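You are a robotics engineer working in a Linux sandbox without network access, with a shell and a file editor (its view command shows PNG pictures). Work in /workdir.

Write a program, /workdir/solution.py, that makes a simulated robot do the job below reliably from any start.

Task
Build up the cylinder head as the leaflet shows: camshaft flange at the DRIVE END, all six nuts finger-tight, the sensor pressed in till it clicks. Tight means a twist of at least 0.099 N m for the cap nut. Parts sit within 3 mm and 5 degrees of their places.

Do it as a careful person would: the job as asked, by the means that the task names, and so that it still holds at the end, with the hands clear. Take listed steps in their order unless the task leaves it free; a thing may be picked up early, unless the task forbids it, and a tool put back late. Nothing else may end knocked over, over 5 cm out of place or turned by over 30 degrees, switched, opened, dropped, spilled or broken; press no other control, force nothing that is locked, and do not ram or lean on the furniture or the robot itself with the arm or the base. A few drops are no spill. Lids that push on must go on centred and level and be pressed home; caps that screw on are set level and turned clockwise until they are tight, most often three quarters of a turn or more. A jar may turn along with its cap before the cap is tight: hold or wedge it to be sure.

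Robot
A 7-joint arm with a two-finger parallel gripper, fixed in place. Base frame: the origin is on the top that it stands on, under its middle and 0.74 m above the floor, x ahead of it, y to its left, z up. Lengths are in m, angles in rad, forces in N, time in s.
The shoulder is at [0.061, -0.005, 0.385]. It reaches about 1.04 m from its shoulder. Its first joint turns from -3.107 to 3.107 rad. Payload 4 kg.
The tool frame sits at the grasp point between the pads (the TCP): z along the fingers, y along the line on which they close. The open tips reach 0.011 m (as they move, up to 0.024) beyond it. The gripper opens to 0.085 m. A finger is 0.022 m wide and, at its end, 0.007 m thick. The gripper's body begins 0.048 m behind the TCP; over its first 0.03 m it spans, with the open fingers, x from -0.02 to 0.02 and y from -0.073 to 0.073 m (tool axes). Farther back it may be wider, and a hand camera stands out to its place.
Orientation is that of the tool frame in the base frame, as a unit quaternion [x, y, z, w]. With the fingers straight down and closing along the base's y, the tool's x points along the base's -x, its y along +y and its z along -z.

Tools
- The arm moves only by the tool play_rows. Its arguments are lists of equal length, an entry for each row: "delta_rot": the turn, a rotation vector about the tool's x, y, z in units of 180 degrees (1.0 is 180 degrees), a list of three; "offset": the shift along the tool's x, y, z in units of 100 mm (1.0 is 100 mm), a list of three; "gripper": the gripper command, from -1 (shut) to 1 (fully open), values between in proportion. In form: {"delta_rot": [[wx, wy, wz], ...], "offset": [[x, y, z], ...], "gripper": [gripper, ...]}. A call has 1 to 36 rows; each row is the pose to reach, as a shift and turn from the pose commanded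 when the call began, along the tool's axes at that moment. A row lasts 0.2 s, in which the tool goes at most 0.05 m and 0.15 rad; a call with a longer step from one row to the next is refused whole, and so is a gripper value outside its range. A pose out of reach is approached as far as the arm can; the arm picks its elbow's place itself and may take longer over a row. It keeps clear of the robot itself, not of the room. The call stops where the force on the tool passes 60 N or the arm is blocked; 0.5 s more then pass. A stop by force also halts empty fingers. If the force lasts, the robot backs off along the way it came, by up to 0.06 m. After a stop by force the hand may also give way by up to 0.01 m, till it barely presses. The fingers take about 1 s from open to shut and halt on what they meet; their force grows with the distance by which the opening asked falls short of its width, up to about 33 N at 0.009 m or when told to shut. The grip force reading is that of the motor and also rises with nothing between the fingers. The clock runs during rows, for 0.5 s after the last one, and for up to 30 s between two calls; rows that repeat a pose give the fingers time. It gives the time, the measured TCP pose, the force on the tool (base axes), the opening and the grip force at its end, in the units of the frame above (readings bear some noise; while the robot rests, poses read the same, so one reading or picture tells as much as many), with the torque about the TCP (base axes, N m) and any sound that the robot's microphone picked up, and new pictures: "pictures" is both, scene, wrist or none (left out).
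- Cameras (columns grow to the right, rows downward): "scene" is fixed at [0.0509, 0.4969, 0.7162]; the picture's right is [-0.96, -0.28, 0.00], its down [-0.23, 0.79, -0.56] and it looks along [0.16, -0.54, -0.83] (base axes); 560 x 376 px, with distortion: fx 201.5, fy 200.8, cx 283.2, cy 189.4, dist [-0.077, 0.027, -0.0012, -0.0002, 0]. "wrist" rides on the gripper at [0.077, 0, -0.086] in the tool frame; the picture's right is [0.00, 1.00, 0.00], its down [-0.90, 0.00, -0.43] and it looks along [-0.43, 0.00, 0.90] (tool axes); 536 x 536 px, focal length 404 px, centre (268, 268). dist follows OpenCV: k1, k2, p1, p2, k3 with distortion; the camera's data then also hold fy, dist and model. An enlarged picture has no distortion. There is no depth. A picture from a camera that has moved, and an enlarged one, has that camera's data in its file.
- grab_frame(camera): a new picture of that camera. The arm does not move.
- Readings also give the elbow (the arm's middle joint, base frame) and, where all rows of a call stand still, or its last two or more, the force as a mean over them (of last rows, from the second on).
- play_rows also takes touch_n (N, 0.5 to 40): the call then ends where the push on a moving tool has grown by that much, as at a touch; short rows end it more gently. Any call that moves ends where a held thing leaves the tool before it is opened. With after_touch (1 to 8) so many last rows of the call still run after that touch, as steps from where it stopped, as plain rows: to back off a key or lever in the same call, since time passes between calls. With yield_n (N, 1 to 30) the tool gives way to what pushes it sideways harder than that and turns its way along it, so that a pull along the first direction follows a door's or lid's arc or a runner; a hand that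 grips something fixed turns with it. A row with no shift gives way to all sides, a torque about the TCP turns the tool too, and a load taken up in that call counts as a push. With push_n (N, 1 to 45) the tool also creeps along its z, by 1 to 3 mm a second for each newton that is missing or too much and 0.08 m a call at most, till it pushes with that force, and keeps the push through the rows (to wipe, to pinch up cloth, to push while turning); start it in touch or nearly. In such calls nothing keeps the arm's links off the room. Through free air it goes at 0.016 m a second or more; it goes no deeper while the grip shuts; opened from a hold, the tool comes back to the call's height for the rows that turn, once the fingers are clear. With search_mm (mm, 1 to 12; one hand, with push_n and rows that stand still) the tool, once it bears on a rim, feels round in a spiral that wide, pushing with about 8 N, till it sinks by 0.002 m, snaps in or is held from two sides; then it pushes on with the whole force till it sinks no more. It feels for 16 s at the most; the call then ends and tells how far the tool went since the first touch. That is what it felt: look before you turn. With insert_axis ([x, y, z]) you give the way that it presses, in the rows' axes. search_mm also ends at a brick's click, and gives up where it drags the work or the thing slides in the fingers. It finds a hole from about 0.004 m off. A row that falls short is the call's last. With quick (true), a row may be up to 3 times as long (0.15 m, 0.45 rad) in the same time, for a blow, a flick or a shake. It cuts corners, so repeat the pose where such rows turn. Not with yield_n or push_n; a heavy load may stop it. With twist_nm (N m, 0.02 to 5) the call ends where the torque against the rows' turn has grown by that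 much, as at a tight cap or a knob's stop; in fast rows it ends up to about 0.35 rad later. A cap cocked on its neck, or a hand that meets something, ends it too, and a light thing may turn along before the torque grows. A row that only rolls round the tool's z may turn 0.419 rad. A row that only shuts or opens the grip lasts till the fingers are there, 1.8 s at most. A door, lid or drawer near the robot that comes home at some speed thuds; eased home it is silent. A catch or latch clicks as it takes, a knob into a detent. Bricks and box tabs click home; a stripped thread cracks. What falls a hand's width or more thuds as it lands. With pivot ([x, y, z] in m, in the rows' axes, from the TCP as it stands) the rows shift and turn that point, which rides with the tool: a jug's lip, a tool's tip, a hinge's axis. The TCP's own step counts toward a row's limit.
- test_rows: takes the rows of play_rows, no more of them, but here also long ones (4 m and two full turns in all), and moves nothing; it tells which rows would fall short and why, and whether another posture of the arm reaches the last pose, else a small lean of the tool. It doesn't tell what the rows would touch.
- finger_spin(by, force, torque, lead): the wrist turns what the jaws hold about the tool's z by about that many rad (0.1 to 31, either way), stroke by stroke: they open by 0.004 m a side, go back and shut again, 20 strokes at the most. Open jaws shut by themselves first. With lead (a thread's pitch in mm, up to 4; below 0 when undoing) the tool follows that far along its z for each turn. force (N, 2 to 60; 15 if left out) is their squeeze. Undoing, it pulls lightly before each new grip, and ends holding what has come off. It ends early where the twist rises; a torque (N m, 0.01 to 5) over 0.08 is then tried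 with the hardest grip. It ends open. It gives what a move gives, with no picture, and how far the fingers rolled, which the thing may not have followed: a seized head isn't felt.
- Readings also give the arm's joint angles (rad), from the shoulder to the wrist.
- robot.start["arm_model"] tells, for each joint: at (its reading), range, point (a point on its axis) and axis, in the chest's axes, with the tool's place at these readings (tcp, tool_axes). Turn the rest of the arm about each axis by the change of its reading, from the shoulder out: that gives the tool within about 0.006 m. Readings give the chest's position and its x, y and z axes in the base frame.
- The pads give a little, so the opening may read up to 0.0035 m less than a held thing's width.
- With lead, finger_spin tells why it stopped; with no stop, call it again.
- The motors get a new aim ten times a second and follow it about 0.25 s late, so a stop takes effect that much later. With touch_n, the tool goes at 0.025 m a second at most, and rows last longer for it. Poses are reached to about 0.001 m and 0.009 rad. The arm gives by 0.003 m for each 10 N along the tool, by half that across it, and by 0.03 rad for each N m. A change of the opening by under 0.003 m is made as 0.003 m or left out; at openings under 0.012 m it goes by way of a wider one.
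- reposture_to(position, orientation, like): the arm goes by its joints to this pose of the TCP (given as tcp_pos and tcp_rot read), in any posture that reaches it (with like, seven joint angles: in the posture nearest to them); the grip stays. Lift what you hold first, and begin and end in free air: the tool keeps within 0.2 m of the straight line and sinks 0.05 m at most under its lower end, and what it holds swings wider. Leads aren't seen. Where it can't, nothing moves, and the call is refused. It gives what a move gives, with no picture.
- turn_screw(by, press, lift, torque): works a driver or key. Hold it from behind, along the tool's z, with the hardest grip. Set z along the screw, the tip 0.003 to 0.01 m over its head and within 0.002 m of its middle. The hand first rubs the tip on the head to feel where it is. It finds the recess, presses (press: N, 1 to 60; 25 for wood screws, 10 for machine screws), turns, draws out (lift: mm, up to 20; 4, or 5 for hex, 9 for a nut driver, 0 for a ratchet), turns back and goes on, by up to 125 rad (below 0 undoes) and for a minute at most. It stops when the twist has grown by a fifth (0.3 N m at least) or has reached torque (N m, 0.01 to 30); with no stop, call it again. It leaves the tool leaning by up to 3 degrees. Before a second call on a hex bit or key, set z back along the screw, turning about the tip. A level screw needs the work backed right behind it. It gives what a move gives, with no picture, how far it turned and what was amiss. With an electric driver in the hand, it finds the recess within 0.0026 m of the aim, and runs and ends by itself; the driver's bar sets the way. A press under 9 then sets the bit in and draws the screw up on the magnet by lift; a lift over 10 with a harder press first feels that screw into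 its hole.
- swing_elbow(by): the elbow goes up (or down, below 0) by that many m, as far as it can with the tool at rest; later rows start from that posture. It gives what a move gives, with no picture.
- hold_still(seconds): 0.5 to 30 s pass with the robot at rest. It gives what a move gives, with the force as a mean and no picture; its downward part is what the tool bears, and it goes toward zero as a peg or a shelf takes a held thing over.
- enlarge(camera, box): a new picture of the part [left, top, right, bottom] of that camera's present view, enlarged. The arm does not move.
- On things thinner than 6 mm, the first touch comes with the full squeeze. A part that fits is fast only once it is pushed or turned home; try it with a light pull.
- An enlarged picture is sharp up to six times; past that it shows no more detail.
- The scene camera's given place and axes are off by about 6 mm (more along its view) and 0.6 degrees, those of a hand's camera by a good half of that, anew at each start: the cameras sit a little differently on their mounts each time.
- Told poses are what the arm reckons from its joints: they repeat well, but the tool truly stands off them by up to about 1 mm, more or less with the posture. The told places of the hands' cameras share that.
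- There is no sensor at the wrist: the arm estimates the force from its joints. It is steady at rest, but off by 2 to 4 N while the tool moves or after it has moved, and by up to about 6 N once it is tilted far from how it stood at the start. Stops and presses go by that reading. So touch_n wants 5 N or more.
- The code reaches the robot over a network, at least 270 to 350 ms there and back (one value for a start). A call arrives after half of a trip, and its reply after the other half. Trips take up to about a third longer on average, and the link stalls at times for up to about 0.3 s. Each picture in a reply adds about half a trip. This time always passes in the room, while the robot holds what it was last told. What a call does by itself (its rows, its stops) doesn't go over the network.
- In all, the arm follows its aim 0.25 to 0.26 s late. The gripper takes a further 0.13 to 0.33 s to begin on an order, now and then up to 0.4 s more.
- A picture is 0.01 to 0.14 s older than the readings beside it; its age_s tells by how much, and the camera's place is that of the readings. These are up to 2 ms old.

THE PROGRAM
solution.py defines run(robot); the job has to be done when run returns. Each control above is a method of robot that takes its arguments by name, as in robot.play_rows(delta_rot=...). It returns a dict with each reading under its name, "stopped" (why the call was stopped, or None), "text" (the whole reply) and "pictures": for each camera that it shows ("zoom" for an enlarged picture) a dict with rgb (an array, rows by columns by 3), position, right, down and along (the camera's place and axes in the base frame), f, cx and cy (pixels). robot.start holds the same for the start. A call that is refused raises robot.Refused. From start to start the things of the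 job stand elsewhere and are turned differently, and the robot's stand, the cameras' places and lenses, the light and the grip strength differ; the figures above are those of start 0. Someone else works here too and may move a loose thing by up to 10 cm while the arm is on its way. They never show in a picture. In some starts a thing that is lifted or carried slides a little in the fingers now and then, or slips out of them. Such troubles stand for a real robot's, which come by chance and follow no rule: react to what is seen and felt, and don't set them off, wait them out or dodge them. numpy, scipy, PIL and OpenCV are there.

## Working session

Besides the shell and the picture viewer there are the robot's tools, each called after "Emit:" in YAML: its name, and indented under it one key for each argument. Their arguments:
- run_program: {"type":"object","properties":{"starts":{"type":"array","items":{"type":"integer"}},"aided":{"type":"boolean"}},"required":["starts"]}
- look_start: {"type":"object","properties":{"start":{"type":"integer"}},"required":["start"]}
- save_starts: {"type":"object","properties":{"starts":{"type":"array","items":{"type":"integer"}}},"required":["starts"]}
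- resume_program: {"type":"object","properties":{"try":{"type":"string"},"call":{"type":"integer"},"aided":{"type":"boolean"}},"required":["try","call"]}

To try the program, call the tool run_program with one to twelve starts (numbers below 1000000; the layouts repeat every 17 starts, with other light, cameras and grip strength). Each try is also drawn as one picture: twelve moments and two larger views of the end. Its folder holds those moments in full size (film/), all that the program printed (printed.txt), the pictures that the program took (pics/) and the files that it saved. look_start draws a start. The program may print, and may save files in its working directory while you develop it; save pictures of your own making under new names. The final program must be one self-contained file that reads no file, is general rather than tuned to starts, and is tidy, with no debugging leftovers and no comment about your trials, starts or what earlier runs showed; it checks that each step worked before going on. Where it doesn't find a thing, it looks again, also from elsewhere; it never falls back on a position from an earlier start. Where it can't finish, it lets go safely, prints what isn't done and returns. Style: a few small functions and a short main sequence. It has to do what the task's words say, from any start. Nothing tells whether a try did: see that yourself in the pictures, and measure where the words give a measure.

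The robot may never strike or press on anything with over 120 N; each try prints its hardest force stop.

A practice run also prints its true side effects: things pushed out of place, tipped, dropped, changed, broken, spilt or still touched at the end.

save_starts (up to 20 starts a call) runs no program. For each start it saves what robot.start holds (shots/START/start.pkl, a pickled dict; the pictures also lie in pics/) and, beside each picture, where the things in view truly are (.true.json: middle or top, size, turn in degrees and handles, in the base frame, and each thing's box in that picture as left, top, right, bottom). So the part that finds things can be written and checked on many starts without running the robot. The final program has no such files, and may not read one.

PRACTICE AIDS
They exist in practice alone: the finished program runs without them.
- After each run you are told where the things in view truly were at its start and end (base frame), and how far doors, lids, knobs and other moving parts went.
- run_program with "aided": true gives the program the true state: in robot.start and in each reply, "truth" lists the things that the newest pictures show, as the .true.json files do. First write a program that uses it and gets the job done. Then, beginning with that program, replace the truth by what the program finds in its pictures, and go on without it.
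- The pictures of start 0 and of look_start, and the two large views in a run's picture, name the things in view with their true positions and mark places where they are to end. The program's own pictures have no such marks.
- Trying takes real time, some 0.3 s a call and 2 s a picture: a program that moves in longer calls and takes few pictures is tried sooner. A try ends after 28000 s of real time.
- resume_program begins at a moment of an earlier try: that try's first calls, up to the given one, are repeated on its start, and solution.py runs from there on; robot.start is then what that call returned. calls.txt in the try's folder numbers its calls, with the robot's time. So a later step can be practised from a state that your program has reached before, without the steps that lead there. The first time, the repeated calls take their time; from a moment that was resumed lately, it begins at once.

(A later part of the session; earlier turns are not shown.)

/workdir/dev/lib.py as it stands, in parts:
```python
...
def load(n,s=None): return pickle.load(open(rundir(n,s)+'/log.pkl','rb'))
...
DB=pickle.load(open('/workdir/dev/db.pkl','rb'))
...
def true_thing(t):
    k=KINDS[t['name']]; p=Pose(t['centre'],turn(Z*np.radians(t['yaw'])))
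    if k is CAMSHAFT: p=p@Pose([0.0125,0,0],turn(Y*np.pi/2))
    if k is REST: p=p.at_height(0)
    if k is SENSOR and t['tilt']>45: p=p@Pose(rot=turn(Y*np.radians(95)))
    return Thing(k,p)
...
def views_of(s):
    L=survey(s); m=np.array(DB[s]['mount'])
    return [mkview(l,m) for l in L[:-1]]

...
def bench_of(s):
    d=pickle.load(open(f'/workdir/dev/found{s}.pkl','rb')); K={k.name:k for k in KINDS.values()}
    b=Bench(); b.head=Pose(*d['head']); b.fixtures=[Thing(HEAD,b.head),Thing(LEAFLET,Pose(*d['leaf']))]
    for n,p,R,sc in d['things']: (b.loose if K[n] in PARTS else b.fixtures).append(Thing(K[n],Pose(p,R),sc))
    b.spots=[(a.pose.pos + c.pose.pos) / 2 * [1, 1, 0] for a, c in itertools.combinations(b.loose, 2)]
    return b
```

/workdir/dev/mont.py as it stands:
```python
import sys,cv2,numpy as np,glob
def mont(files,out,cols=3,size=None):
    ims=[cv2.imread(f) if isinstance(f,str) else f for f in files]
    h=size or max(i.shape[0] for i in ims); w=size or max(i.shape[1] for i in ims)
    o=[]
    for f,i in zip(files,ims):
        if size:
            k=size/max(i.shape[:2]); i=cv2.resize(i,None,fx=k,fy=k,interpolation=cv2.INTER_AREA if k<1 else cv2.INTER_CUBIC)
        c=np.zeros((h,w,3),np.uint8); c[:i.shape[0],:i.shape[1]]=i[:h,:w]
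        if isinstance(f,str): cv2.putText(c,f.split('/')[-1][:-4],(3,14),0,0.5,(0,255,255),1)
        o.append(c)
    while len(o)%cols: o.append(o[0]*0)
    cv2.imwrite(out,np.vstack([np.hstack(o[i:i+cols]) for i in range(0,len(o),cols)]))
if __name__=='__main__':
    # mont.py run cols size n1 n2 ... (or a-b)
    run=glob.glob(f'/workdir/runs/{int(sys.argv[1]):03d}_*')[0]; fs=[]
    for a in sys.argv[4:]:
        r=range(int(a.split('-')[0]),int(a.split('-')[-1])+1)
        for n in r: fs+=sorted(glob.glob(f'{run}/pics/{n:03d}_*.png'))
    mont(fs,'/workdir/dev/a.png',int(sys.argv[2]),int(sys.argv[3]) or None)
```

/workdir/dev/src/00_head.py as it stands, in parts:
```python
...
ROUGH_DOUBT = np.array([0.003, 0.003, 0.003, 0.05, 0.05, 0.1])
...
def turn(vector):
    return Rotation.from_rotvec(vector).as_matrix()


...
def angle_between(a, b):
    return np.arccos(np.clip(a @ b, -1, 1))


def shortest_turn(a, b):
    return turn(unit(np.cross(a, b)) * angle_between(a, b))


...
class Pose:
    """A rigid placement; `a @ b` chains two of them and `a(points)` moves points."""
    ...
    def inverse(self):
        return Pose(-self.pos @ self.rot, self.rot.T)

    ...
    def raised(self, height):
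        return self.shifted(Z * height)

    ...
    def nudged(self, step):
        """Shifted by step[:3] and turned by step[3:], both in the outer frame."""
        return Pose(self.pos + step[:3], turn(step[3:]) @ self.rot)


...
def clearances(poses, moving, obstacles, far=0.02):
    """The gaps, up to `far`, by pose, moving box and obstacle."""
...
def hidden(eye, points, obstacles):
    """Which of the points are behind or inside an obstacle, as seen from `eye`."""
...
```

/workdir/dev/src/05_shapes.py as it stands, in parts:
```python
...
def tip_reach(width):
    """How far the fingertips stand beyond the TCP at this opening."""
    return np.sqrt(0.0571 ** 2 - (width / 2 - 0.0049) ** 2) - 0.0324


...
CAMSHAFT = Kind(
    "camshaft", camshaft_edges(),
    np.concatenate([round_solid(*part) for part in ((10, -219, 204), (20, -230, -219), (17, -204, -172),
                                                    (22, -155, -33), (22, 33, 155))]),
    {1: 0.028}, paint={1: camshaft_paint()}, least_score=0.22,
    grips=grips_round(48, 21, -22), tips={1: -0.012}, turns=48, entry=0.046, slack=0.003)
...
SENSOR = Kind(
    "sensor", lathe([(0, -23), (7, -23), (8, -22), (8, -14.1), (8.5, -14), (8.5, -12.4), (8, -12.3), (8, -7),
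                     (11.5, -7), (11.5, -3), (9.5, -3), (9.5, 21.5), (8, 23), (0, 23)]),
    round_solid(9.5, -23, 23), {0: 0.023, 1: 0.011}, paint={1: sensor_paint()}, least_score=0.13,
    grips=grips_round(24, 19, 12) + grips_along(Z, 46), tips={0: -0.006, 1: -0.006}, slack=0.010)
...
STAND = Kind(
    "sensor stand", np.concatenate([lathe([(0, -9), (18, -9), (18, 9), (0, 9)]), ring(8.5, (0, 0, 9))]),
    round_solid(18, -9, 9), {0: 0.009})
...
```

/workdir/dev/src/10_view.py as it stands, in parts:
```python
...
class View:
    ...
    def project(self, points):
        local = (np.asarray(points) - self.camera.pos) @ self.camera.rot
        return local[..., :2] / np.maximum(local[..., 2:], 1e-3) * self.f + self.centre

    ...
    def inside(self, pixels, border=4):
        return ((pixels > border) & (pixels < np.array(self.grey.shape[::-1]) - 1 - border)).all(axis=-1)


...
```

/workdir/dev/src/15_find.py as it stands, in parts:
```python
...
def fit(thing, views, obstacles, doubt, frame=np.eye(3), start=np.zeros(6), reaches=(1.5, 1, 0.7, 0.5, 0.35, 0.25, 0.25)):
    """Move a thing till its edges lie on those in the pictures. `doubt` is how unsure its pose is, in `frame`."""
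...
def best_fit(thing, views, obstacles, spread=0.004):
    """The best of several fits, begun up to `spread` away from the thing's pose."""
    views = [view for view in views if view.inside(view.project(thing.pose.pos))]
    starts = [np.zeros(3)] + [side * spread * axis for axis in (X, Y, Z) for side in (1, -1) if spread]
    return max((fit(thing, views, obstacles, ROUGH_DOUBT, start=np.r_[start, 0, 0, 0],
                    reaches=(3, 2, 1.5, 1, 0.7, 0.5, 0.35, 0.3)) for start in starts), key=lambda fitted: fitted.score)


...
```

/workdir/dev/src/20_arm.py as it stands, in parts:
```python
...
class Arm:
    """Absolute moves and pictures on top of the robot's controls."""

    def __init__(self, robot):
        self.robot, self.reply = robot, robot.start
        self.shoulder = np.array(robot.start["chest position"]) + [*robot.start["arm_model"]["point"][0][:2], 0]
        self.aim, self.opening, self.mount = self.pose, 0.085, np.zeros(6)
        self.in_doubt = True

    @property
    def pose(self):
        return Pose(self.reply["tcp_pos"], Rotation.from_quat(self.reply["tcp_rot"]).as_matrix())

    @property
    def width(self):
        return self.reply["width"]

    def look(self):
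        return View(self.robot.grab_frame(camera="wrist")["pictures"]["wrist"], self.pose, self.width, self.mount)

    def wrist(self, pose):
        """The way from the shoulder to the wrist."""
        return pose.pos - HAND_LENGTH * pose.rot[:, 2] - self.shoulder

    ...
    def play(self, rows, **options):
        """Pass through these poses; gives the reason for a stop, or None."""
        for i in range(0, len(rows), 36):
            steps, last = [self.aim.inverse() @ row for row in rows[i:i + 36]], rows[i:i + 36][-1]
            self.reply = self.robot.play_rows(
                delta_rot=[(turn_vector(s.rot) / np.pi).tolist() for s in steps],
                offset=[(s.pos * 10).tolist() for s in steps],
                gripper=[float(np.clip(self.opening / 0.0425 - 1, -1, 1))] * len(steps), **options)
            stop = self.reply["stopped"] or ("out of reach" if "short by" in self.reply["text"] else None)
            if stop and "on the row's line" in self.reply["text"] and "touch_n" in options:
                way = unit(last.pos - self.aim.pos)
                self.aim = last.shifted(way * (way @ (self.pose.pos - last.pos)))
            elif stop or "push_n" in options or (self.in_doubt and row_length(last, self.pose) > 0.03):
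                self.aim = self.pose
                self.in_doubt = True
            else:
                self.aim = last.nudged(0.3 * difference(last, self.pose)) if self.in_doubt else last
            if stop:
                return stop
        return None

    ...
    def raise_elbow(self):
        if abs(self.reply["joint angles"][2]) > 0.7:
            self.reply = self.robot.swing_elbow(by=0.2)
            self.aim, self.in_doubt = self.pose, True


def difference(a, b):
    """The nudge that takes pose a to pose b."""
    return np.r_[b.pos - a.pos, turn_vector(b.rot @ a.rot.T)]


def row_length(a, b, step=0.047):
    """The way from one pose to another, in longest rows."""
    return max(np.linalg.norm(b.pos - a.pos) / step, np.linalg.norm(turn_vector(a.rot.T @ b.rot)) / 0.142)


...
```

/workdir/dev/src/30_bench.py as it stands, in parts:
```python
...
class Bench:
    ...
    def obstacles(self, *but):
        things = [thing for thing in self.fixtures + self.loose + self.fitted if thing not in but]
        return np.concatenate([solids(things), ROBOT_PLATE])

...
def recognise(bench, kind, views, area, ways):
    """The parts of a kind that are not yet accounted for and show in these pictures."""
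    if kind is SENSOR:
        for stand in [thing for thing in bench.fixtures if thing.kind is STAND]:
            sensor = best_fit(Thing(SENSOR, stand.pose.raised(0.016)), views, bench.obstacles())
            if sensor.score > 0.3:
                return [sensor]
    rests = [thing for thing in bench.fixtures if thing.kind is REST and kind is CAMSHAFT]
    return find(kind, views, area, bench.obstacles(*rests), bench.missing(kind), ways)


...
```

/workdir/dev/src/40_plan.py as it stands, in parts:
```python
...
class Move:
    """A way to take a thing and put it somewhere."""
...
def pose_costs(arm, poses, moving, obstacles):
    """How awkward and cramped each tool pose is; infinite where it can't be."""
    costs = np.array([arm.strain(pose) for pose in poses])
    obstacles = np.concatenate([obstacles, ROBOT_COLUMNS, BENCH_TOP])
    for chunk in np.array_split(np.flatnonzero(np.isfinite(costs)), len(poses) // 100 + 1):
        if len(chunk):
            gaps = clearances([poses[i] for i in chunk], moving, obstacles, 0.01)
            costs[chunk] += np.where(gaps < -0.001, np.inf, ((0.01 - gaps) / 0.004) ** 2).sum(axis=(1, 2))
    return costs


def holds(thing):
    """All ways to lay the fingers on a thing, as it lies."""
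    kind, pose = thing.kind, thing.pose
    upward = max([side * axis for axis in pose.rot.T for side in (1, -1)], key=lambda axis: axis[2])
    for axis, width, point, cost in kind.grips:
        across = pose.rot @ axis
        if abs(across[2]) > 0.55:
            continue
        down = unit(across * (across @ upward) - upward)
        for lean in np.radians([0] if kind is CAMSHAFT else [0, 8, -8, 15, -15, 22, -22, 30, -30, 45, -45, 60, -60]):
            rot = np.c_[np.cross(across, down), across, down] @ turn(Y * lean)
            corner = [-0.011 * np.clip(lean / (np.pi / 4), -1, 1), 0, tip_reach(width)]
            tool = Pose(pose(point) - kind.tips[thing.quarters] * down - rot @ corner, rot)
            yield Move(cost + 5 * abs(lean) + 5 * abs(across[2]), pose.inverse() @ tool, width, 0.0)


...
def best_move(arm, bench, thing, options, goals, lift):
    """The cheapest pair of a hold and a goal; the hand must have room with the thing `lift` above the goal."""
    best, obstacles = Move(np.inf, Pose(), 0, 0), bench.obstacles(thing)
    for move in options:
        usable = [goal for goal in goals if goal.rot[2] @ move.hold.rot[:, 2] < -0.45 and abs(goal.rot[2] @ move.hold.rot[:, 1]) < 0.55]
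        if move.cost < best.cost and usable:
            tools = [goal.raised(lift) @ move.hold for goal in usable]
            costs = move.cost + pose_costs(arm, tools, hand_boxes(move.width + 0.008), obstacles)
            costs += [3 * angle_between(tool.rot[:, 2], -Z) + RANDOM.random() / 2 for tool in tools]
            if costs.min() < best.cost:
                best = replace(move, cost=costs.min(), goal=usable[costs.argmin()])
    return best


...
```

```bash
cd /workdir && cat dev/build.sh dev/debug.py dev/quiet.py dev/o.sh dev/show.py dev/lib.py dev/tp.py dev/t.py; nproc; free -m; df -h . | tail -1
```

```text
#!/bin/bash
cd /workdir; cat dev/src/*.py > solution.py
if [ -n "$1" ]; then cat dev/debug.py "$@" dev/quiet.py >> solution.py; fi
python3 -m py_compile solution.py && wc -l solution.py
# ---- development only
import pickle, time
LOG=[]
np.set_printoptions(precision=4,suppress=True,linewidth=170)
class Spy:
    def __init__(s,robot): s.r=robot; s.start=robot.start; s.Refused=robot.Refused; s.last=robot.start; s.n=0; s.tag=''; s.t0=time.time(); s.arm=None; s.head=None
    def __getattr__(s,name):
        def f(**kw):
            s.n+=1
            r=getattr(s.r,name)(**kw)
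            if name in('grab_frame','enlarge'):
                import sys
                fr=sys._getframe(2); tag=fr.f_code.co_name+'<'+fr.f_back.f_code.co_name
                pic=list(r['pictures'].values())[0]
                LOG.append(dict(tag=f'c{s.n} '+s.tag+tag,pic=pic,p=np.array(s.last['tcp_pos']),R=Rotation.from_quat(s.last['tcp_rot']).as_matrix(),width=s.last['width'],truth=r.get('truth'),mount=None if s.arm is None else s.arm.mount.copy(),call=s.n))
                print(f'  [{s.n}] pic {len(LOG)-1} {tag}')
            elif name!='test_rows':
                s.last=r
                known=('clock','tcp_','wrist_','width','grip_force','joint angles','elbow','joints allow','chest')
                extra=[l for l in r['text'].split('\n') if not l.startswith(known)]
                o={k:v for k,v in kw.items() if k not in('delta_rot','offset','gripper','position','orientation','like')}
                e=''
                if name=='play_rows': o['n']=len(kw['gripper'])
                h=getattr(s,'head',None)
                if h is not None: e='H'+str((h.inverse()(r['tcp_pos'])*1000).round(1).tolist())
                print(f"  [{s.n}] {name} {o} t{r['clock']} p{r['tcp_pos']} {e} F{r['wrist_force']} w{r['width']} g{r['grip_force']} j3={r['joint angles'][2]:.1f} j7={r['joint angles'][6]:.1f}",' | '.join(extra))
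            return r
        return f
def save(**kw):
    LOG.append(dict(tag='meta',**kw)); pickle.dump(LOG,open('log.pkl','wb'))
_run=run
def run(robot):
    import contextlib,traceback
    spy=Spy(robot); tb=None
    with open('out.txt','w',buffering=1) as f, contextlib.redirect_stdout(f):
        try: _run(spy)
        except Exception: tb=traceback.format_exc(); print(tb)
    LOG.append(dict(tag='meta',start=robot.start,head=None if spy.head is None else (spy.head.pos,spy.head.rot),mount=None if spy.arm is None else spy.arm.mount))
    pickle.dump(LOG,open('log.pkl','wb'))
    L=[l for l in open('out.txt') if not l.startswith(' ')]
    print(''.join(L[-8:])[-700:], 'real',round(time.time()-spy.t0))
#!/bin/bash
# dev/o.sh run[_start] [sed range]
f=$(ls -d /workdir/runs/$(printf %03d $((10#${1%%_*})))_start${2:-*} | head -1)/out.txt
sed -n "${3:-1,\$}p" $f | sed 's/; the commanded pose[^|]*//; s/play_rows //; s/mean force: \[[^]]*\]//; s/the force on the tool changed by as much as was asked/TOUCH/; s/ p\[[^]]*\] H/ H/; s/ j3=[^ ]*//' | cut -c1-${W:-260}
import sys,pickle,glob,cv2,numpy as np
sys.path.insert(0,'/workdir/dev')
from mont import mont
run=glob.glob(f'/workdir/runs/{int(sys.argv[1]):03d}_*')[0]
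L=pickle.load(open(run+'/log.pkl','rb'))
if len(sys.argv)==2: print([(i,l['tag']) for i,l in enumerate(L)]); sys.exit()
ims=[]
for a in sys.argv[4:]:
    for n in range(int(a.split('-')[0]),int(a.split('-')[-1])+1):
        im=L[n]['pic']['rgb'][...,::-1].copy(); cv2.putText(im,f"{n} {L[n]['tag']}",(3,16),0,0.6,(0,255,255),2); ims.append(im)
mont(ims,'/workdir/dev/a.png',int(sys.argv[2]),int(sys.argv[3]) or None)
import glob,pickle,json,sys
exec(''.join(open(f).read() for f in sorted(glob.glob('/workdir/dev/src/*.py'))))
np.set_printoptions(precision=4,suppress=True,linewidth=170)
sys.path.insert(0,'/workdir/dev')
from mont import mont
def rundir(n,s=None): return glob.glob(f'/workdir/runs/{n:03d}_start{s if s is not None else "*"}')[0]
def load(n,s=None): return pickle.load(open(rundir(n,s)+'/log.pkl','rb'))
def mkview(l,mount=None):
    m=mount if mount is not None else l.get('mount'); m=np.zeros(6) if m is None else m
    return View(l['pic'],Pose(l['p'],l['R']),l['width'],m)
class Fake:
    def __init__(s,st): s.start=st
def fakearm(s=0): return Arm(Fake(pickle.load(open(f'/workdir/shots/{s}/start.pkl','rb'))))
SURVEY=survey
def survey(s): return load({1:10,0:11}.get(s,12 if s<10 else 13),s)
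def truths(L):
    T=[]
    for l in [dict(truth=L[-1]['start'].get('truth'))]+L[:-1]:
        t=l.get('truth')
        if not t: continue
        if isinstance(t,dict): t=sum(t.values(),[]) if all(isinstance(v,list) for v in t.values()) else t
        for e in t:
            m=e['centre']
            if not any(q['name']==e['name'] and np.linalg.norm(np.array(q['centre'])-m)<0.008 for q in T): T.append(e)
    return T
def ortho(v,frame,ur,vr,res,grid=0.01,axes=(0,1),gamma=0.7):
    u=np.arange(ur[0],ur[1],res); w=np.arange(vr[1],vr[0],-res)
    P=np.zeros((len(w),len(u),3)); P[...,axes[0]]=u[None]; P[...,axes[1]]=w[:,None]
    im=v.sample(v.rgb.astype(np.float32),v.project(frame(P)))[...,::-1]
    im=(255*(np.clip(im,0,255)/255.)**gamma).astype(np.uint8).copy()
    if grid:
        o=im.copy()
        for g in np.arange(np.ceil(ur[0]/grid),ur[1]/grid):
            x=int(round((g*grid-ur[0])/res)); cv2.line(o,(x,0),(x,9999),(0,255,0),1); cv2.putText(im,str(int(round(g*grid*1000))),(x+1,10),0,0.4,(0,0,255),1)
        for g in np.arange(np.ceil(vr[0]/grid),vr[1]/grid):
            y=int(round((vr[1]-g*grid)/res)); cv2.line(o,(0,y),(9999,y),(0,255,0),1); cv2.putText(im,str(int(round(g*grid*1000))),(1,y-1),0,0.4,(0,0,255),1)
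        im=cv2.addWeighted(im,0.8,o,0.2,0)
    return im
DB=pickle.load(open('/workdir/dev/db.pkl','rb'))

KINDS={'bucket tappet':TAPPET,'bearing cap':CAP,'cap nut':NUT,'camshaft sensor':SENSOR,'camshaft':CAMSHAFT,'camshaft rest':REST,'sensor stand':STAND}
def true_thing(t):
    k=KINDS[t['name']]; p=Pose(t['centre'],turn(Z*np.radians(t['yaw'])))
    if k is CAMSHAFT: p=p@Pose([0.0125,0,0],turn(Y*np.pi/2))
    if k is REST: p=p.at_height(0)
    if k is SENSOR and t['tilt']>45: p=p@Pose(rot=turn(Y*np.radians(95)))
    return Thing(k,p)
def overlay(v,things,box=None,scale=1,obst=None):
    im=(255*(v.rgb[...,::-1]/255.)**0.7).astype(np.uint8); im=cv2.resize(im,None,fx=scale,fy=scale,interpolation=cv2.INTER_CUBIC)
    for t in things:
        e=visible_edges(v,t.pose.carry(t.kind.edges),np.zeros((0,4,3)) if obst is None else obst)
        for p in v.project(e[:,0]): cv2.circle(im,tuple(np.round(((p+0.5)*scale-0.5)*8).astype(int).tolist()),10,(0,0,255),-1,cv2.LINE_AA,3)
    return im
def views_of(s):
    L=survey(s); m=np.array(DB[s]['mount'])
    return [mkview(l,m) for l in L[:-1]]

HEAD_SOLID=HEAD.solid; ROBOT_SOLID=np.concatenate([ROBOT_PLATE,ROBOT_COLUMNS])
COUNT={CAMSHAFT:1,REST:1,STAND:1,CAP:3,TAPPET:8,NUT:6,SENSOR:1}
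def bench_of(s):
    d=pickle.load(open(f'/workdir/dev/found{s}.pkl','rb')); K={k.name:k for k in KINDS.values()}
    b=Bench(); b.head=Pose(*d['head']); b.fixtures=[Thing(HEAD,b.head),Thing(LEAFLET,Pose(*d['leaf']))]
    for n,p,R,sc in d['things']: (b.loose if K[n] in PARTS else b.fixtures).append(Thing(K[n],Pose(p,R),sc))
    b.spots=[(a.pose.pos + c.pose.pos) / 2 * [1, 1, 0] for a, c in itertools.combinations(b.loose, 2)]
    return b
exec(open('/workdir/dev/lib.py').read())
import time
cv2.setNumThreads(1)
def tilt(p): return round(np.degrees(angle_between(p.rot[:,2],-Z)))
for s in map(int,sys.argv[1:]):
    b=bench_of(s); arm=fakearm(s); t0=time.time(); o=f'{s}:'
    for kind,seat in steps():
        seat=b.head@seat
        if not any(t.kind is kind for t in b.loose): o+=' MISSING'; continue
        th=next_part(arm,b,kind); o+=' '+kind.name[:3]
        try:
            for i in range(4):
                m,final=plan(arm,b,th,seat.raised(0.008) if kind is NUT else seat)
                gap=clearances([th.pose@m.hold],hand_boxes(m.opening),b.obstacles(th)).min()
                o+=f"({tilt(th.pose@m.hold)}>{tilt(m.goal@m.hold)} c{m.cost:.0f}"+(f" g{gap*1000:.0f}" if gap<0.006 else '')+(f" w{m.width*1000:.0f}" if kind in (CAP,SENSOR) else '')+")"
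                if final: break
                th.pose=m.goal
        except Mishap as e: o+=f' !!{e}'
        b.loose.remove(th); b.fitted.append(Thing(kind,seat))
    print(o,f'{time.time()-t0:.0f}s',flush=True)
exec(open('/workdir/dev/lib.py').read())
import time
cv2.setNumThreads(1)
for s in map(int,sys.argv[1:]):
    V=views_of(s); b=Bench(); b.head=sensor_end_forward(V,Pose(*DB[s]['head'])); t0=time.time()
    find_head=lambda a,b:V; view_from_above=lambda *a:[]
    arm=fakearm(s); survey_=eval('''None''')
    SURVEY(arm,b)
    print(s,[b.missing(k) for k in PARTS],[t.kind.name for t in b.fixtures[1:]],f'{time.time()-t0:.0f}s',flush=True)
    leaf=b.fixtures[1].pose
    pickle.dump(dict(head=(b.head.pos,b.head.rot),leaf=(leaf.pos,leaf.rot),things=[(t.kind.name,t.pose.pos,t.pose.rot,t.score) for t in b.loose+b.fixtures[2:]]),open(f'dev/found{s}.pkl','wb'))
2
               total        used        free      shared  buff/cache   available
Mem:            3984         249        3825          13          67        3735
Swap:              0           0           0
/dev/vda        252G  1.8G   80G   3% /
```

```bash
cd /workdir && python3 dev/tp.py 0 1 2 3 4 5 6 7 8 9 10 11 12 13 14 15 16 2>&1 | cut -c1-520
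```

```text
0: tap(1>0 c3) tap(1>0 c3) tap(1>0 c3) tap(3>0 c3) tap(4>0 c3) tap(2>0 c3) tap(3>0 c3) tap(1>0 c3) cam(1>30 c28) bea(1>0 c1 w72) bea(1>0 c1 w72) bea(0>0 c1 w72) nut(15>15 c9) nut(1>0 c5) nut(8>8 c9) nut(1>0 c2) nut(1>0 c2) nut(1>0 c2) sen(22>22 c4 w19) 2s
1: tap(7>8 c7) tap(9>8 c6) tap(2>0 c4) tap(5>0 c3) tap(2>0 c2) tap(1>0 c3) tap(3>0 c3) tap(25>22 c9) cam(29>30 c32 g5) bea(4>0 c1 w72) bea(23>22 c5 w72) bea(0>0 c1 w72) nut(2>0 c3) nut(1>0 c3) nut(1>0 c2) nut(6>8 c5) nut(0>0 c2) nut(22>22 c19 g4) sen(20>22 c5 w19) 2s
2: tap(6>8 c7) tap(8>8 c6) tap(3>0 c4) tap(6>8 c6) tap(1>0 c3) tap(2>0 c3) tap(18>22 c10) tap(30>30 c14) cam(21>30 c30) bea(45>45 c14 w20) bea(21>22 c4 w72) bea(11>8 c7 g5 w72) nut(1>0 c5) nut(1>0 c2) nut(2>0 c2) nut(8>8 c5) nut(1>0 c2) nut(0>0 c2) sen(22>22 c4 w19) 2s
3: tap(1>0 c3) tap(2>0 c3) tap(1>0 c3) tap(1>0 c3) tap(16>15 c9) tap(1>0 c3) tap(1>0 c3) tap(2>0 c3) cam(1>30 c28) bea(2>0 c1 w72) bea(0>0 c1 w72) bea(14>15 c9 w20) nut(1>0 c2) nut(2>0 c5) nut(1>0 c2) nut(1>0 c5) nut(2>0 c4) nut(0>0 c2) sen(20>22 c4 w19) 2s
4: tap(5>0 c3) tap(2>0 c3) tap(3>0 c3) tap(2>0 c3) tap(0>0 c3) tap(2>0 c3) tap(2>0 c3) tap(2>0 c3) cam(8>30 c29) bea(2>0 c1 w72) bea(1>0 c3 g3 w72) bea(4>0 c1 w72) nut(1>0 c2) nut(1>0 c2) nut(13>15 c12) nut(1>0 c2) nut(1>0 c3) nut(1>0 c3) sen !!there is no room to take the sensor 2s
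5: tap(18>15 c7) tap(7>8 c6) tap(19>22 c9) tap(2>0 c3) tap(1>0 c3) tap(2>0 c3) tap(2>0 c3) tap(4>0 c3) cam(0>30 c28) bea(15>15 c5 w72) bea(27>22 c7 w72) bea(20>22 c9 w20) nut(1>0 c2) nut(1>0 c4) nut(1>0 c2) nut(7>8 c5) nut(1>0 c5) nut !!there is no room to take the nut sen(21>22 c4 w19) 2s
6: tap(3>0 c3) tap(2>0 c3) tap(1>0 c2) tap(1>0 c3) tap(2>0 c3) tap(3>0 c3) tap(3>0 c3) tap(1>0 c2) cam(7>30 c28) bea(13>15 c3 w72) bea(24>22 c5 w72) bea(3>0 c1 w72) nut(1>0 c3) nut(1>0 c4) nut(1>0 c5) nut(1>0 c2) nut(1>0 c2) nut(7>8 c12 g6) sen(22>22 c4 w19) 2s
7: tap(1>0 c3) tap(3>0 c3) tap(1>0 c3) tap(30>30 c11) tap(3>0 c3) tap(0>0 c3) tap(17>15 c21 g2) tap(9>8 c23 g2) cam(1>30 c28) bea(45>45 c10 w20) bea(4>0 c1 w72) bea(8>8 c10 w20) nut(44>45 c12) nut(9>8 c8) nut(1>0 c2) nut(1>0 c3) nut(1>0 c3) nut(0>0 c2) sen(21>22 c5 w19) 2s
8: tap(1>0 c3) tap(0>0 c3) tap(2>0 c3) tap(1>0 c3) tap(21>22 c8) tap(2>0 c3) tap(1>0 c3) tap(2>0 c3) cam(2>30 c28) bea(45>45 c12 w20) bea(4>0 c2 w72) bea(14>15 c11 g6 w20) nut(1>0 c7) nut(1>0 c3) nut(0>0 c3) nut(46>45 c14) nut(1>0 c3) nut(1>0 c3) sen(22>22 c4 w19) 2s
9: tap(1>0 c3) tap(15>15 c7) tap(17>22 c9) tap(1>0 c3) tap(2>0 c3) tap(1>0 c3) tap(0>0 c2) tap(16>15 c18 g4) cam(1>30 c28) bea(30>30 c5 w72) bea(0>0 c1 w72) bea(1>0 c1 w72) nut(8>8 c4) nut(0>0 c5) nut(8>8 c4) nut(1>0 c2) nut(1>0 c2) nut(1>0 c3) sen(20>22 c4 w19) 2s
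10: tap(15>15 c8) tap(0>0 c3) tap(3>0 c3) tap(4>0 c3) tap(2>0 c2) tap(44>45 c21 g3) tap(10>8 c6) tap(23>22 c20 g3) cam(1>30 c28) bea(18>15 c3 w72) bea(9>8 c2 w72) bea(15>15 c10 w20) nut(45>45 c12) nut(1>0 c3) nut(1>0 c3) nut(1>0 c3) nut(1>0 c3) nut(1>0 c3) sen(22>22 c4 w19) 2s
11: tap(1>0 c3) tap(1>0 c3) tap(0>0 c3) tap(4>0 c3) tap(17>15 c7) tap(1>0 c3) tap(2>0 c3) tap(7>8 c6) cam(2>30 c28) bea(4>0 c1 w72) bea(42>45 c16 w20) bea(12>15 c9 w20) nut(2>0 c6) nut(1>0 c3) nut(1>0 c6) nut(1>0 c5) nut(0>0 c2) nut(1>0 c2) sen(43>45 c67 w19)(45>45 c9 w19)(22>22 c3 w19) 2s
12: tap(1>0 c3) tap(3>0 c3) tap(3>0 c3) tap(3>0 c3) tap(2>0 c3) tap(0>0 c2) tap(2>0 c3) tap(3>0 c3) cam(14>30 c30) bea(44>45 c10 w20) bea(13>8 c3 w72) bea(15>15 c9 w20) nut(1>0 c3) nut(1>0 c3) nut(3>0 c4) nut(1>0 c2) nut(1>0 c2) nut(1>0 c2) sen(21>22 c4 w19) 2s
13: tap(0>0 c2) tap(1>0 c3) tap(3>0 c3) tap(1>0 c3) tap(1>0 c3) tap(1>0 c3) tap(8>8 c6) tap(15>15 c23 g0) cam(2>30 c28) bea(31>30 c6 w72) bea(4>0 c1 w72) bea(15>15 c3 w72) nut(16>15 c7) nut(1>0 c4) nut(1>0 c2) nut(7>8 c5) nut(3>0 c4) nut(1>0 c3) sen(23>22 c4 w19) 2s
14: tap(7>8 c6) tap(1>0 c3) tap(1>0 c3) tap(2>0 c3) tap(2>0 c3) tap(1>0 c3) tap(2>0 c3) tap(8>8 c9) cam(2>30 c28) bea(29>30 c7 w72) bea(0>0 c5 g3 w72) bea(3>0 c2 w72) nut(0>0 c3) nut(44>45 c13) nut(9>8 c5) nut(0>0 c2) nut(29>30 c9) nut(1>0 c2) sen(21>22 c4 w19) 2s
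15: tap(1>0 c3) tap(5>0 c3) tap(13>15 c7) tap(1>0 c3) tap(1>0 c2) tap(1>0 c3) tap(2>0 c3) tap(0>0 c3) cam(14>30 c29) bea(51>45 c8 w72) bea(2>0 c1 w72) bea(15>22 c4 w72) nut(2>0 c3) nut(44>45 c11) nut(1>0 c2) nut(1>0 c2) nut(1>0 c2) nut(1>0 c2) sen(22>22 c4 w19) 2s
16: tap(23>22 c9) tap(9>8 c5) tap(2>0 c3) tap(1>0 c3) tap(1>0 c3) tap(1>0 c2) tap(3>0 c3) tap(3>0 c3) cam(0>30 c27) bea(22>22 c6 w72) bea(19>15 c4 w72) bea(1>0 c2 w72) nut(1>0 c3) nut(1>0 c4) nut(9>8 c8) nut(1>0 c2) nut(1>0 c2) MISSING sen(14>15 c4 w19) 2s
```

```bash
cd /workdir && cat > dev/t3.py <<'EOF'
exec(open('/workdir/dev/lib.py').read())
for s in range(17):
    b=bench_of(s)
    T=DB[s]['truth'] if 'truth' in DB[s] else None
    se=[t for t in b.loose if t.kind is SENSOR]
    tt=[true_thing(t) for t in T if t['name']=='camshaft sensor'][0]
    for t in se:
        print(s,'found',(b.head.inverse()(t.pose.pos)*1000).round(0),t.pose.rot[:,2].round(2),round(t.score,2),'true',(b.head.inverse()(tt.pose.pos)*1000).round(0),tt.pose.rot[:,2].round(2))
EOF
python3 dev/t3.py; python3 -c "
import pickle;D=pickle.load(open('/workdir/dev/db.pkl','rb'));print(D[0].keys())"
```

```text
dict_keys(['T', 'head', 'mount'])Traceback (most recent call last):
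  File "/workdir/dev/t3.py", line 6, in <module>
    tt=[true_thing(t) for t in T if t['name']=='camshaft sensor'][0]
                               ^
TypeError: 'NoneType' object is not iterable
```

```bash
cd /workdir && sed -i "s/T=DB\[s\].*/T=DB[s]['T']/" dev/t3.py && python3 dev/t3.py
```

```text
Traceback (most recent call last):
  File "/workdir/dev/t3.py", line 6, in <module>
    tt=[true_thing(t) for t in T if t['name']=='camshaft sensor'][0]
       ~~~~~~~~~~~~~~~~~~~~~~~~~~~~~~~~~~~~~~~~~~~~~~~~~~~~~~~~~~^^^
IndexError: list index out of range
```

```bash
cd /workdir && python3 -c "
import pickle;D=pickle.load(open('/workdir/dev/db.pkl','rb'))
for s in D: print(s,[ (t['centre'],t['tilt'],t['yaw']) for t in D[s]['T'] if 'sensor' in t['name']], len(D[s]['T']))
print(D[0]['T'][0])"
```

```text
0 [] 18
1 [] 18
2 [] 18
3 [([0.303, -0.207, 0.014], 95, 115.0), ([0.342, -0.127, 0.012], 0, 90.0)] 21
4 [([0.141, -0.242, 0.011], 95, 42.0), ([0.152, -0.332, 0.012], 0, 45.0)] 21
5 [([0.389, 0.087, 0.011], 95, -38.0), ([0.292, -0.077, 0.012], 0, 90.0)] 21
6 [([0.147, -0.017, 0.011], 95, -14.0), ([0.342, -0.027, 0.012], 0, 90.0)] 22
7 [([0.32, -0.082, 0.014], 95, -3.0), ([0.342, -0.027, 0.012], 0, 90.0)] 21
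8 [([0.237, 0.031, 0.011], 95, -132.0), ([0.342, -0.027, 0.012], 0, 90.0)] 21
9 [([0.342, -0.027, 0.012], 0, 90.0), ([0.299, 0.029, 0.011], 95, -114.0)] 22
10 [] 18
11 [([0.201, -0.358, 0.014], 95, 3.0), ([0.152, -0.332, 0.012], 0, 45.0)] 20
12 [] 16
13 [] 17
14 [([0.159, -0.292, 0.014], 95, 66.0), ([0.223, -0.261, 0.012], 0, 45.0)] 21
15 [([0.342, -0.077, 0.012], 0, 90.0), ([0.32, -0.02, 0.011], 95, 159.0)] 21
16 [] 16
{'name': 'bucket tappet', 'centre': [0.505, -0.169, 0.016], 'size': [0.031, 0.031, 0.026], 'yaw': -159.0, 'tilt': 0, 'foot_top_z': [0.003, 0.029]}
```

```bash
cd /workdir && cat > dev/t3.py <<'EOF'
exec(open('/workdir/dev/lib.py').read())
for s in range(17):
    b=bench_of(s)
    for t in b.loose+b.fixtures:
        if t.kind in (SENSOR,STAND):
            print(s,t.kind.name,(t.pose.pos*1000).round(0),(b.head.inverse()(t.pose.pos)*1000).round(0),t.pose.rot[:,2].round(2),round(t.score,2))
EOF
python3 dev/t3.py
```

```text
0 sensor [ 341. -126.   33.] [-287.  -17.   33.] [-0.    0.02  1.  ] 0.3
0 sensor stand [ 342. -127.   12.] [-287.  -17.   12.] [-0.05  0.03  1.  ] 0.64
1 sensor [293. -77.  33.] [-287.  -17.   33.] [0.03 0.04 1.  ] 0.32
1 sensor stand [292. -77.  12.] [-287.  -17.   12.] [0.01 0.03 1.  ] 0.66
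2 sensor [293. -76.  34.] [-287.  -17.   34.] [0.01 0.02 1.  ] 0.32
2 sensor stand [293. -77.  12.] [-287.  -17.   12.] [-0.01  0.04  1.  ] 0.65
3 sensor [ 342. -126.   34.] [-286.  -17.   34.] [-0.01  0.04  1.  ] 0.3
3 sensor stand [ 342. -126.   12.] [-287.  -17.   12.] [-0.04  0.04  1.  ] 0.61
4 sensor [ 141. -242.   10.] [-231.   54.   10.] [-0.2   0.98 -0.02] 0.25
4 sensor stand [ 152. -332.   13.] [-287.  -17.   13.] [-0.02  0.04  1.  ] 0.64
5 sensor [292. -76.  34.] [-287.  -17.   34.] [0.01 0.02 1.  ] 0.32
5 sensor stand [291. -77.  12.] [-287.  -17.   12.] [-0.01  0.03  1.  ] 0.63
6 sensor [343. -27.  34.] [-287.  -17.   34.] [0.01 0.02 1.  ] 0.32
6 sensor stand [344. -27.  12.] [-287.  -17.   12.] [0.   0.05 1.  ] 0.62
7 sensor [340. -27.  34.] [-286.  -16.   34.] [-0.01  0.02  1.  ] 0.32
7 sensor stand [341. -27.  12.] [-287.  -17.   12.] [-0.02  0.05  1.  ] 0.62
8 sensor [342. -28.  34.] [-287.  -17.   34.] [-0.01  0.01  1.  ] 0.32
8 sensor stand [343. -28.  12.] [-287.  -17.   12.] [-0.06  0.01  1.  ] 0.64
9 sensor [343. -27.  34.] [-287.  -17.   34.] [0.02 0.03 1.  ] 0.32
9 sensor stand [343. -27.  13.] [-287.  -17.   13.] [-0.01  0.04  1.  ] 0.66
10 sensor [343. -27.  34.] [-287.  -17.   34.] [0.02 0.01 1.  ] 0.33
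10 sensor stand [343. -28.  13.] [-288.  -17.   13.] [-0.01  0.05  1.  ] 0.63
11 sensor [ 204. -358.   15.] [-270.  -71.   15.] [ 0.99  0.14 -0.03] 0.26
11 sensor stand [ 154. -332.   12.] [-287.  -18.   12.] [-0.05  0.02  1.  ] 0.63
12 sensor [ 223. -260.   34.] [-287.  -17.   34.] [0.01 0.03 1.  ] 0.32
12 sensor stand [ 223. -261.   13.] [-287.  -17.   13.] [0.   0.03 1.  ] 0.63
13 sensor [ 258. -225.   27.] [-286.  -16.   27.] [ 0.02 -0.01  1.  ] 0.51
13 sensor stand [ 259. -226.   11.] [-286.  -17.   11.] [ 0.05 -0.01  1.  ] 0.44
14 sensor [ 223. -260.   34.] [-287.  -17.   34.] [0.01 0.01 1.  ] 0.32
14 sensor stand [ 223. -261.   12.] [-287.  -17.   12.] [0.   0.05 1.  ] 0.64
15 sensor [342. -76.  34.] [-287.  -17.   34.] [0.02 0.02 1.  ] 0.31
15 sensor stand [342. -76.  12.] [-287.  -17.   12.] [-0.02  0.04  1.  ] 0.64
16 sensor [342. -76.  34.] [-287.  -17.   34.] [0.   0.03 1.  ] 0.33
16 sensor stand [342. -77.  12.] [-287.  -17.   12.] [-0.03  0.05  1.  ] 0.63
```

```bash
cd /workdir && cat > dev/t3.py <<'EOF'
exec(open('/workdir/dev/lib.py').read())
ims=[]
for s,p in ((4,(-0.231,0.054,0.011)),):
    b=bench_of(s); V=views_of(s); P=b.head(p)
    for v in V:
        px=v.project(P)
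        if v.inside(px,30) and not hidden(v.camera.pos,P[None],np.concatenate([v.fingers,b.fixtures[0].solid]))[0]:
            x,y=px.astype(int); im=np.pad(v.rgb,((60,60),(60,60),(0,0)))[y:y+120,x:x+120,::-1]
            ims.append(cv2.resize((255*(im/255.)**0.7).astype(np.uint8),None,fx=3,fy=3,interpolation=cv2.INTER_CUBIC))
mont(ims[:8],'dev/a.png',4,None)
print(len(ims))
EOF
python3 dev/t3.py
```

```text
2
```

View /workdir/dev/a.png

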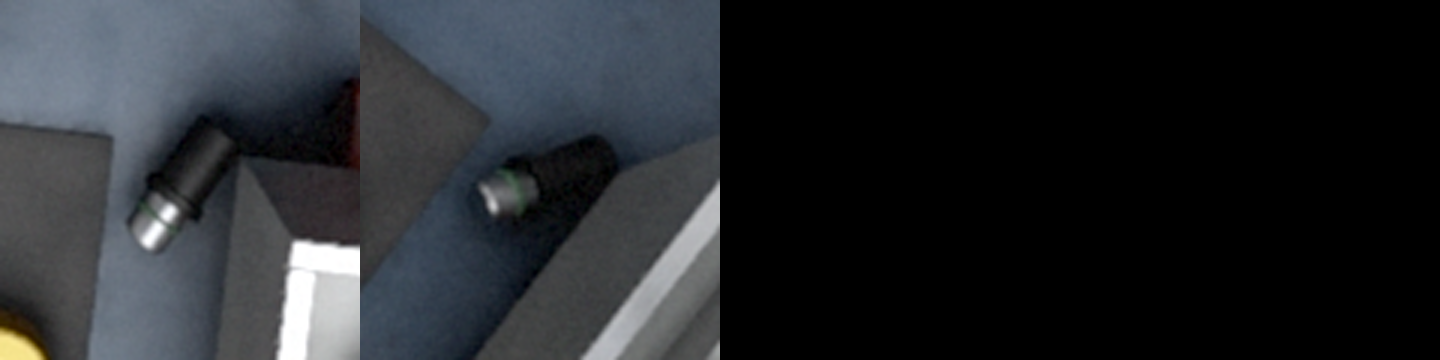

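```bash
cd /workdir && ls runs/021_*/ runs/021_*/pics | head -30; cat runs/021_*/pics/$(ls runs/021_*/pics | grep json | head -3 | tail -1); du -sh runs
```

```text
runs/021_start7/:
calls.txt
film.png
log.pkl
out.txt
printed.txt
solution.py
406M	runsls: cannot access 'runs/021_*/pics': No such file or directory
ls: cannot access 'runs/021_*/pics': No such file or directory
cat: 'runs/021_*/pics/': No such file or directory
```

```bash
cd /workdir && python3 - <<'EOF'
import re
def sub(f,a,b,n=1):
    p='dev/src/'+f; s=open(p).read(); assert s.count(a)>=1,(f,a); open(p,'w').write(s.replace(a,b) if n==0 else s.replace(a,b,n))
sub('30_bench.py','''stand.pose.raised(0.016)), views, bench.obstacles())
            if sensor.score > 0.3:''','''stand.pose.raised(0.016)), views, bench.obstacles(), 0)
            if sensor.score > 0.4:''')
sub('15_find.py','''    return max((fit(thing, views, obstacles, ROUGH_DOUBT, start=np.r_[start, 0, 0, 0],
                    reaches=(3, 2, 1.5, 1, 0.7, 0.5, 0.35, 0.3)) for start in starts), key=lambda fitted: fitted.score)
''','''    best = max((fit(thing, views, obstacles, ROUGH_DOUBT, start=np.r_[start, 0, 0, 0],
                    reaches=(3, 2, 1.5, 1, 0.7, 0.5, 0.35, 0.3)) for start in starts), key=lambda fitted: fitted.score)
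    if angle_between(best.upward, Z) < 0.07:
        best.pose = Pose(best.pose.pos, shortest_turn(best.upward, Z) @ best.pose.rot)
    return best
''')
sub('05_shapes.py','''    @property
    def quarters(self):''','''    @property
    def upward(self):
        """The one of its axes that points most nearly up."""
        return max([side * axis for axis in self.pose.rot.T for side in (1, -1)], key=lambda axis: axis[2])

    @property
    def quarters(self):''')
sub('40_plan.py','''            gaps = clearances([poses[i] for i in chunk], moving, obstacles, 0.01)
            costs[chunk] += np.where(gaps < -0.001, np.inf, ((0.01 - gaps) / 0.004) ** 2).sum(axis=(1, 2))''',
'''            gaps = clearances([poses[i] for i in chunk], moving, obstacles, 0.008).min(axis=1)
            costs[chunk] += np.where(gaps < -0.001, np.inf, ((0.008 - gaps) / 0.003) ** 2).sum(axis=1)''')
sub('40_plan.py','''    kind, pose = thing.kind, thing.pose
    upward = max([side * axis for axis in pose.rot.T for side in (1, -1)], key=lambda axis: axis[2])
''','''    kind, pose, upward = thing.kind, thing.pose, thing.upward
    leans = np.radians([0, 8, -8, 15, -15, 22, -22, 30, -30, 45, -45, 60, -60])
''')
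sub('40_plan.py','''        for lean in np.radians([0] if kind is CAMSHAFT else [0, 8, -8, 15, -15, 22, -22, 30, -30, 45, -45, 60, -60]):
            rot = np.c_[np.cross(across, down), across, down] @ turn(Y * lean)
            corner = [-0.011 * np.clip(lean / (np.pi / 4), -1, 1), 0, tip_reach(width)]
            tool = Pose(pose(point) - kind.tips[thing.quarters] * down - rot @ corner, rot)
            yield Move(cost + 5 * abs(lean) + 5 * abs(across[2]), pose.inverse() @ tool, width, 0.0)''',
'''        upright = np.c_[np.cross(across, down), across, down]
        for lean, aside in [(0, 0)] if kind is CAMSHAFT else itertools.product(leans, (0, 0.005, -0.005)):
            rot = upright @ turn(Y * lean)
            corner = [-0.011 * np.clip(lean / (np.pi / 4), -1, 1), 0, tip_reach(width)]
            tool = Pose(pose(point) + upright @ [aside, 0, -kind.tips[thing.quarters]] - rot @ corner, rot)
            yield Move(cost + 8 * (abs(lean) + abs(across[2])) + 1000 * abs(aside), pose.inverse() @ tool, width, 0.0)''')
sub('40_plan.py','3 * angle_between(tool.rot[:, 2], -Z)','6 * angle_between(tool.rot[:, 2], -Z)')
sub('20_arm.py','''        self.in_doubt = True

    @property
    def pose''','''
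    @property
    def pose''')
sub('20_arm.py','''            elif stop or "push_n" in options or (self.in_doubt and row_length(last, self.pose) > 0.03):
                self.aim = self.pose
                self.in_doubt = True
            else:
                self.aim = last.nudged(0.3 * difference(last, self.pose)) if self.in_doubt else last''','''            elif stop or "push_n" in options or row_length(last, self.pose) > 0.1:
                self.aim = self.pose
            else:
                self.aim = last.nudged(0.3 * difference(last, self.pose))''')
sub('20_arm.py','self.aim, self.in_doubt = self.pose, True','self.aim = self.pose')
EOF
(python3 dev/t.py 0 1 2 3 4 5 6 7 8 > /tmp/a.txt & python3 dev/t.py 9 10 11 12 13 14 15 16 > /tmp/b.txt; wait); cat /tmp/a.txt /tmp/b.txt; python3 dev/tp.py 0 1 2 3 4 5 6 7 8 9 10 11 12 13 14 15 16 2>&1 | sed 's/ tap(0>0 c[0-9])//g; s/ nut(0>0 c[0-9])//g' | cut -c1-520
```

```text
0 [0, 0, 0, 0, 0] ['leaflet', 'sensor stand', 'camshaft rest'] 18s
1 [0, 0, 0, 0, 0] ['leaflet', 'sensor stand', 'camshaft rest'] 20s
2 [0, 0, 0, 0, 0] ['leaflet', 'sensor stand', 'camshaft rest'] 20s
3 [0, 0, 0, 0, 0] ['leaflet', 'sensor stand', 'camshaft rest'] 17s
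4 [0, 0, 0, 0, 0] ['leaflet', 'sensor stand', 'camshaft rest'] 20s
5 [0, 0, 0, 0, 0] ['leaflet', 'sensor stand', 'camshaft rest'] 21s
6 [0, 0, 0, 0, 0] ['leaflet', 'sensor stand', 'camshaft rest'] 20s
7 [0, 0, 0, 0, 0] ['leaflet', 'sensor stand', 'camshaft rest'] 20s
8 [0, 0, 0, 0, 0] ['leaflet', 'sensor stand', 'camshaft rest'] 18s
9 [0, 0, 0, 0, 0] ['leaflet', 'sensor stand', 'camshaft rest'] 20s
10 [0, 0, 0, 0, 1] ['leaflet', 'sensor stand', 'camshaft rest'] 19s
11 [0, 0, 0, 0, 0] ['leaflet', 'sensor stand', 'camshaft rest'] 18s
12 [0, 0, 0, 0, 0] ['leaflet', 'sensor stand', 'camshaft rest'] 19s
13 [0, 0, 0, 0, 0] ['leaflet', 'sensor stand', 'camshaft rest'] 14s
14 [0, 0, 0, 0, 0] ['leaflet', 'sensor stand', 'camshaft rest'] 18s
15 [0, 0, 0, 0, 0] ['leaflet', 'sensor stand', 'camshaft rest'] 18s
16 [0, 0, 0, 1, 0] ['leaflet', 'sensor stand', 'camshaft rest'] 21s
0: cam(0>0 c10) bea(0>0 c1 w72) bea(0>0 c1 w72) bea(0>0 c1 w72) nut(15>15 c5) nut(8>8 c4) sen !!there is no room to take the sensor 3s
1: tap(13>8 c6) tap(8>8 c4) tap(22>22 c8) cam(30>0 c15 g5) bea(0>0 c2 w72) bea(22>22 c7 w72) bea(0>0 c1 w72) nut(8>8 c4) nut(15>15 c9 g4) sen(37>45 c81 g2 w19)(60>30 c12 w19)(0>0 c4 w19) 3s
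2: tap(8>8 c5) tap(8>8 c4) tap(8>8 c4) tap(18>22 c10) tap(30>30 c12) cam(23>0 c13) bea(15>15 c12 w20) bea(22>22 c7 w72) bea(8>8 c10 g2 w72) nut(8>8 c4) sen !!there is no room to take the sensor 3s
3: tap(15>15 c8 g5) cam(0>0 c10) bea(0>0 c1 w72) bea(0>0 c1 w72) bea(7>8 c8 w20) sen(0>0 c61 w19)(30>60 c13 w19)(0>0 c4 w19) 3s
4: tap(5>0 c1) cam(8>0 c11) bea(0>0 c1 w72) bea(0>0 c1 w72) bea(0>0 c0 w72) nut(8>8 c5 g6) nut(0>0 c2 g6) sen(22>22 c82 w46)(45>45 c12 w19)(0>0 c4 w19) 3s
5: tap(15>15 c7) tap(8>8 c4) cam(0>0 c10) bea(0>0 c3 w72) bea(27>22 c10 w72) bea(7>8 c9 g5 w20) nut(8>8 c3) nut(8>8 c3) nut(22>22 c23 g0) sen(30>60 c21 g2 w19)(0>0 c4 w19) 3s
6: cam(8>0 c11) bea(22>22 c7 w72) bea(15>15 c4 w72) bea(0>0 c1 w72) nut(8>8 c3) nut(8>8 c5) sen(30>30 c86 g2 w46)(45>45 c12 w19)(0>0 c4 w19) 3s
7: tap(22>22 c8) tap(8>8 c13 g2) tap(15>15 c13 g3) cam(0>0 c9) bea(45>45 c14 w20) bea(0>0 c1 w72) bea(0>0 c8 w20) nut(45>45 c12) nut(8>8 c4) sen(30>60 c18 g4 w19)(0>0 c4 w19) 3s
8: tap(22>22 c8) cam(0>0 c10) bea(15>15 c12 w20) bea(4>0 c1 w72) bea(14>15 c10 g6 w20) nut(30>30 c10) sen(45>45 c77 w46)(45>45 c11 w19)(0>0 c4 w19) 3s
9: tap(15>15 c6) tap(17>22 c8) tap(8>8 c7 g3) cam(0>0 c10) bea(0>0 c1 w72) bea(22>22 c7 w72) bea(0>0 c1 w72) nut(0>0 c2 g5) nut(8>8 c4) sen(45>45 c78 g3 w46)(45>45 c12 w19)(0>0 c4 w19) 3s
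10: tap(15>15 c6) tap(45>45 c18) tap(8>8 c4) tap(0>0 c10 g5) cam(0>0 c10) bea(22>22 c6 w72) bea(0>0 c2 w72) bea(0>0 c7 w20) nut(30>30 c11) MISSING 3s
11: tap(4>0 c1) tap(15>15 c6) cam(0>0 c10) bea(0>0 c1 w72) bea(45>45 c16 w20) bea(0>0 c6 w20) sen(0>0 c66 g3 w46)(45>45 c12 w19)(0>0 c4 w19) 4s
12: cam(15>0 c12) bea(13>8 c4 w72) bea(8>8 c4 w20)(0>0 c1 w72) bea(30>30 c14 w20) sen(45>45 c80 g5 w46)(45>45 c12 w19)(0>0 c4 w19) 3s
13: tap(8>8 c4) tap(8>8 c12 g6) cam(0>0 c10) bea(30>30 c9 w72) bea(0>0 c1 w72) bea(15>15 c4 w72) nut(15>15 c5) nut(8>8 c3) sen(8>8 c5 w19) 3s
14: tap(8>8 c4) tap(0>0 c4 g5) cam(0>0 c10) bea(30>30 c10 w72) bea(0>0 c4 g2 w72) bea(0>0 c1 w72) nut(15>15 c8) nut(8>8 c3) nut(0>0 c7 g1) sen(0>0 c61 w46)(30>60 c13 w19)(0>0 c4 w19) 3s
15: tap(15>15 c6) tap(5>0 c1) cam(15>0 c12) bea(51>45 c13 w72) bea(0>0 c1 w72) bea(15>22 c6 w72) nut(15>15 c7) nut(0>0 c2 g5) sen !!there is no room to take the sensor 3s
16: tap(22>22 c9) tap(8>8 c4) cam(0>0 c10) bea(22>22 c9 w72) bea(12>8 c5 w72) bea(0>0 c1 w72) nut(8>8 c4) MISSING sen !!there is no room to take the sensor 2s
```

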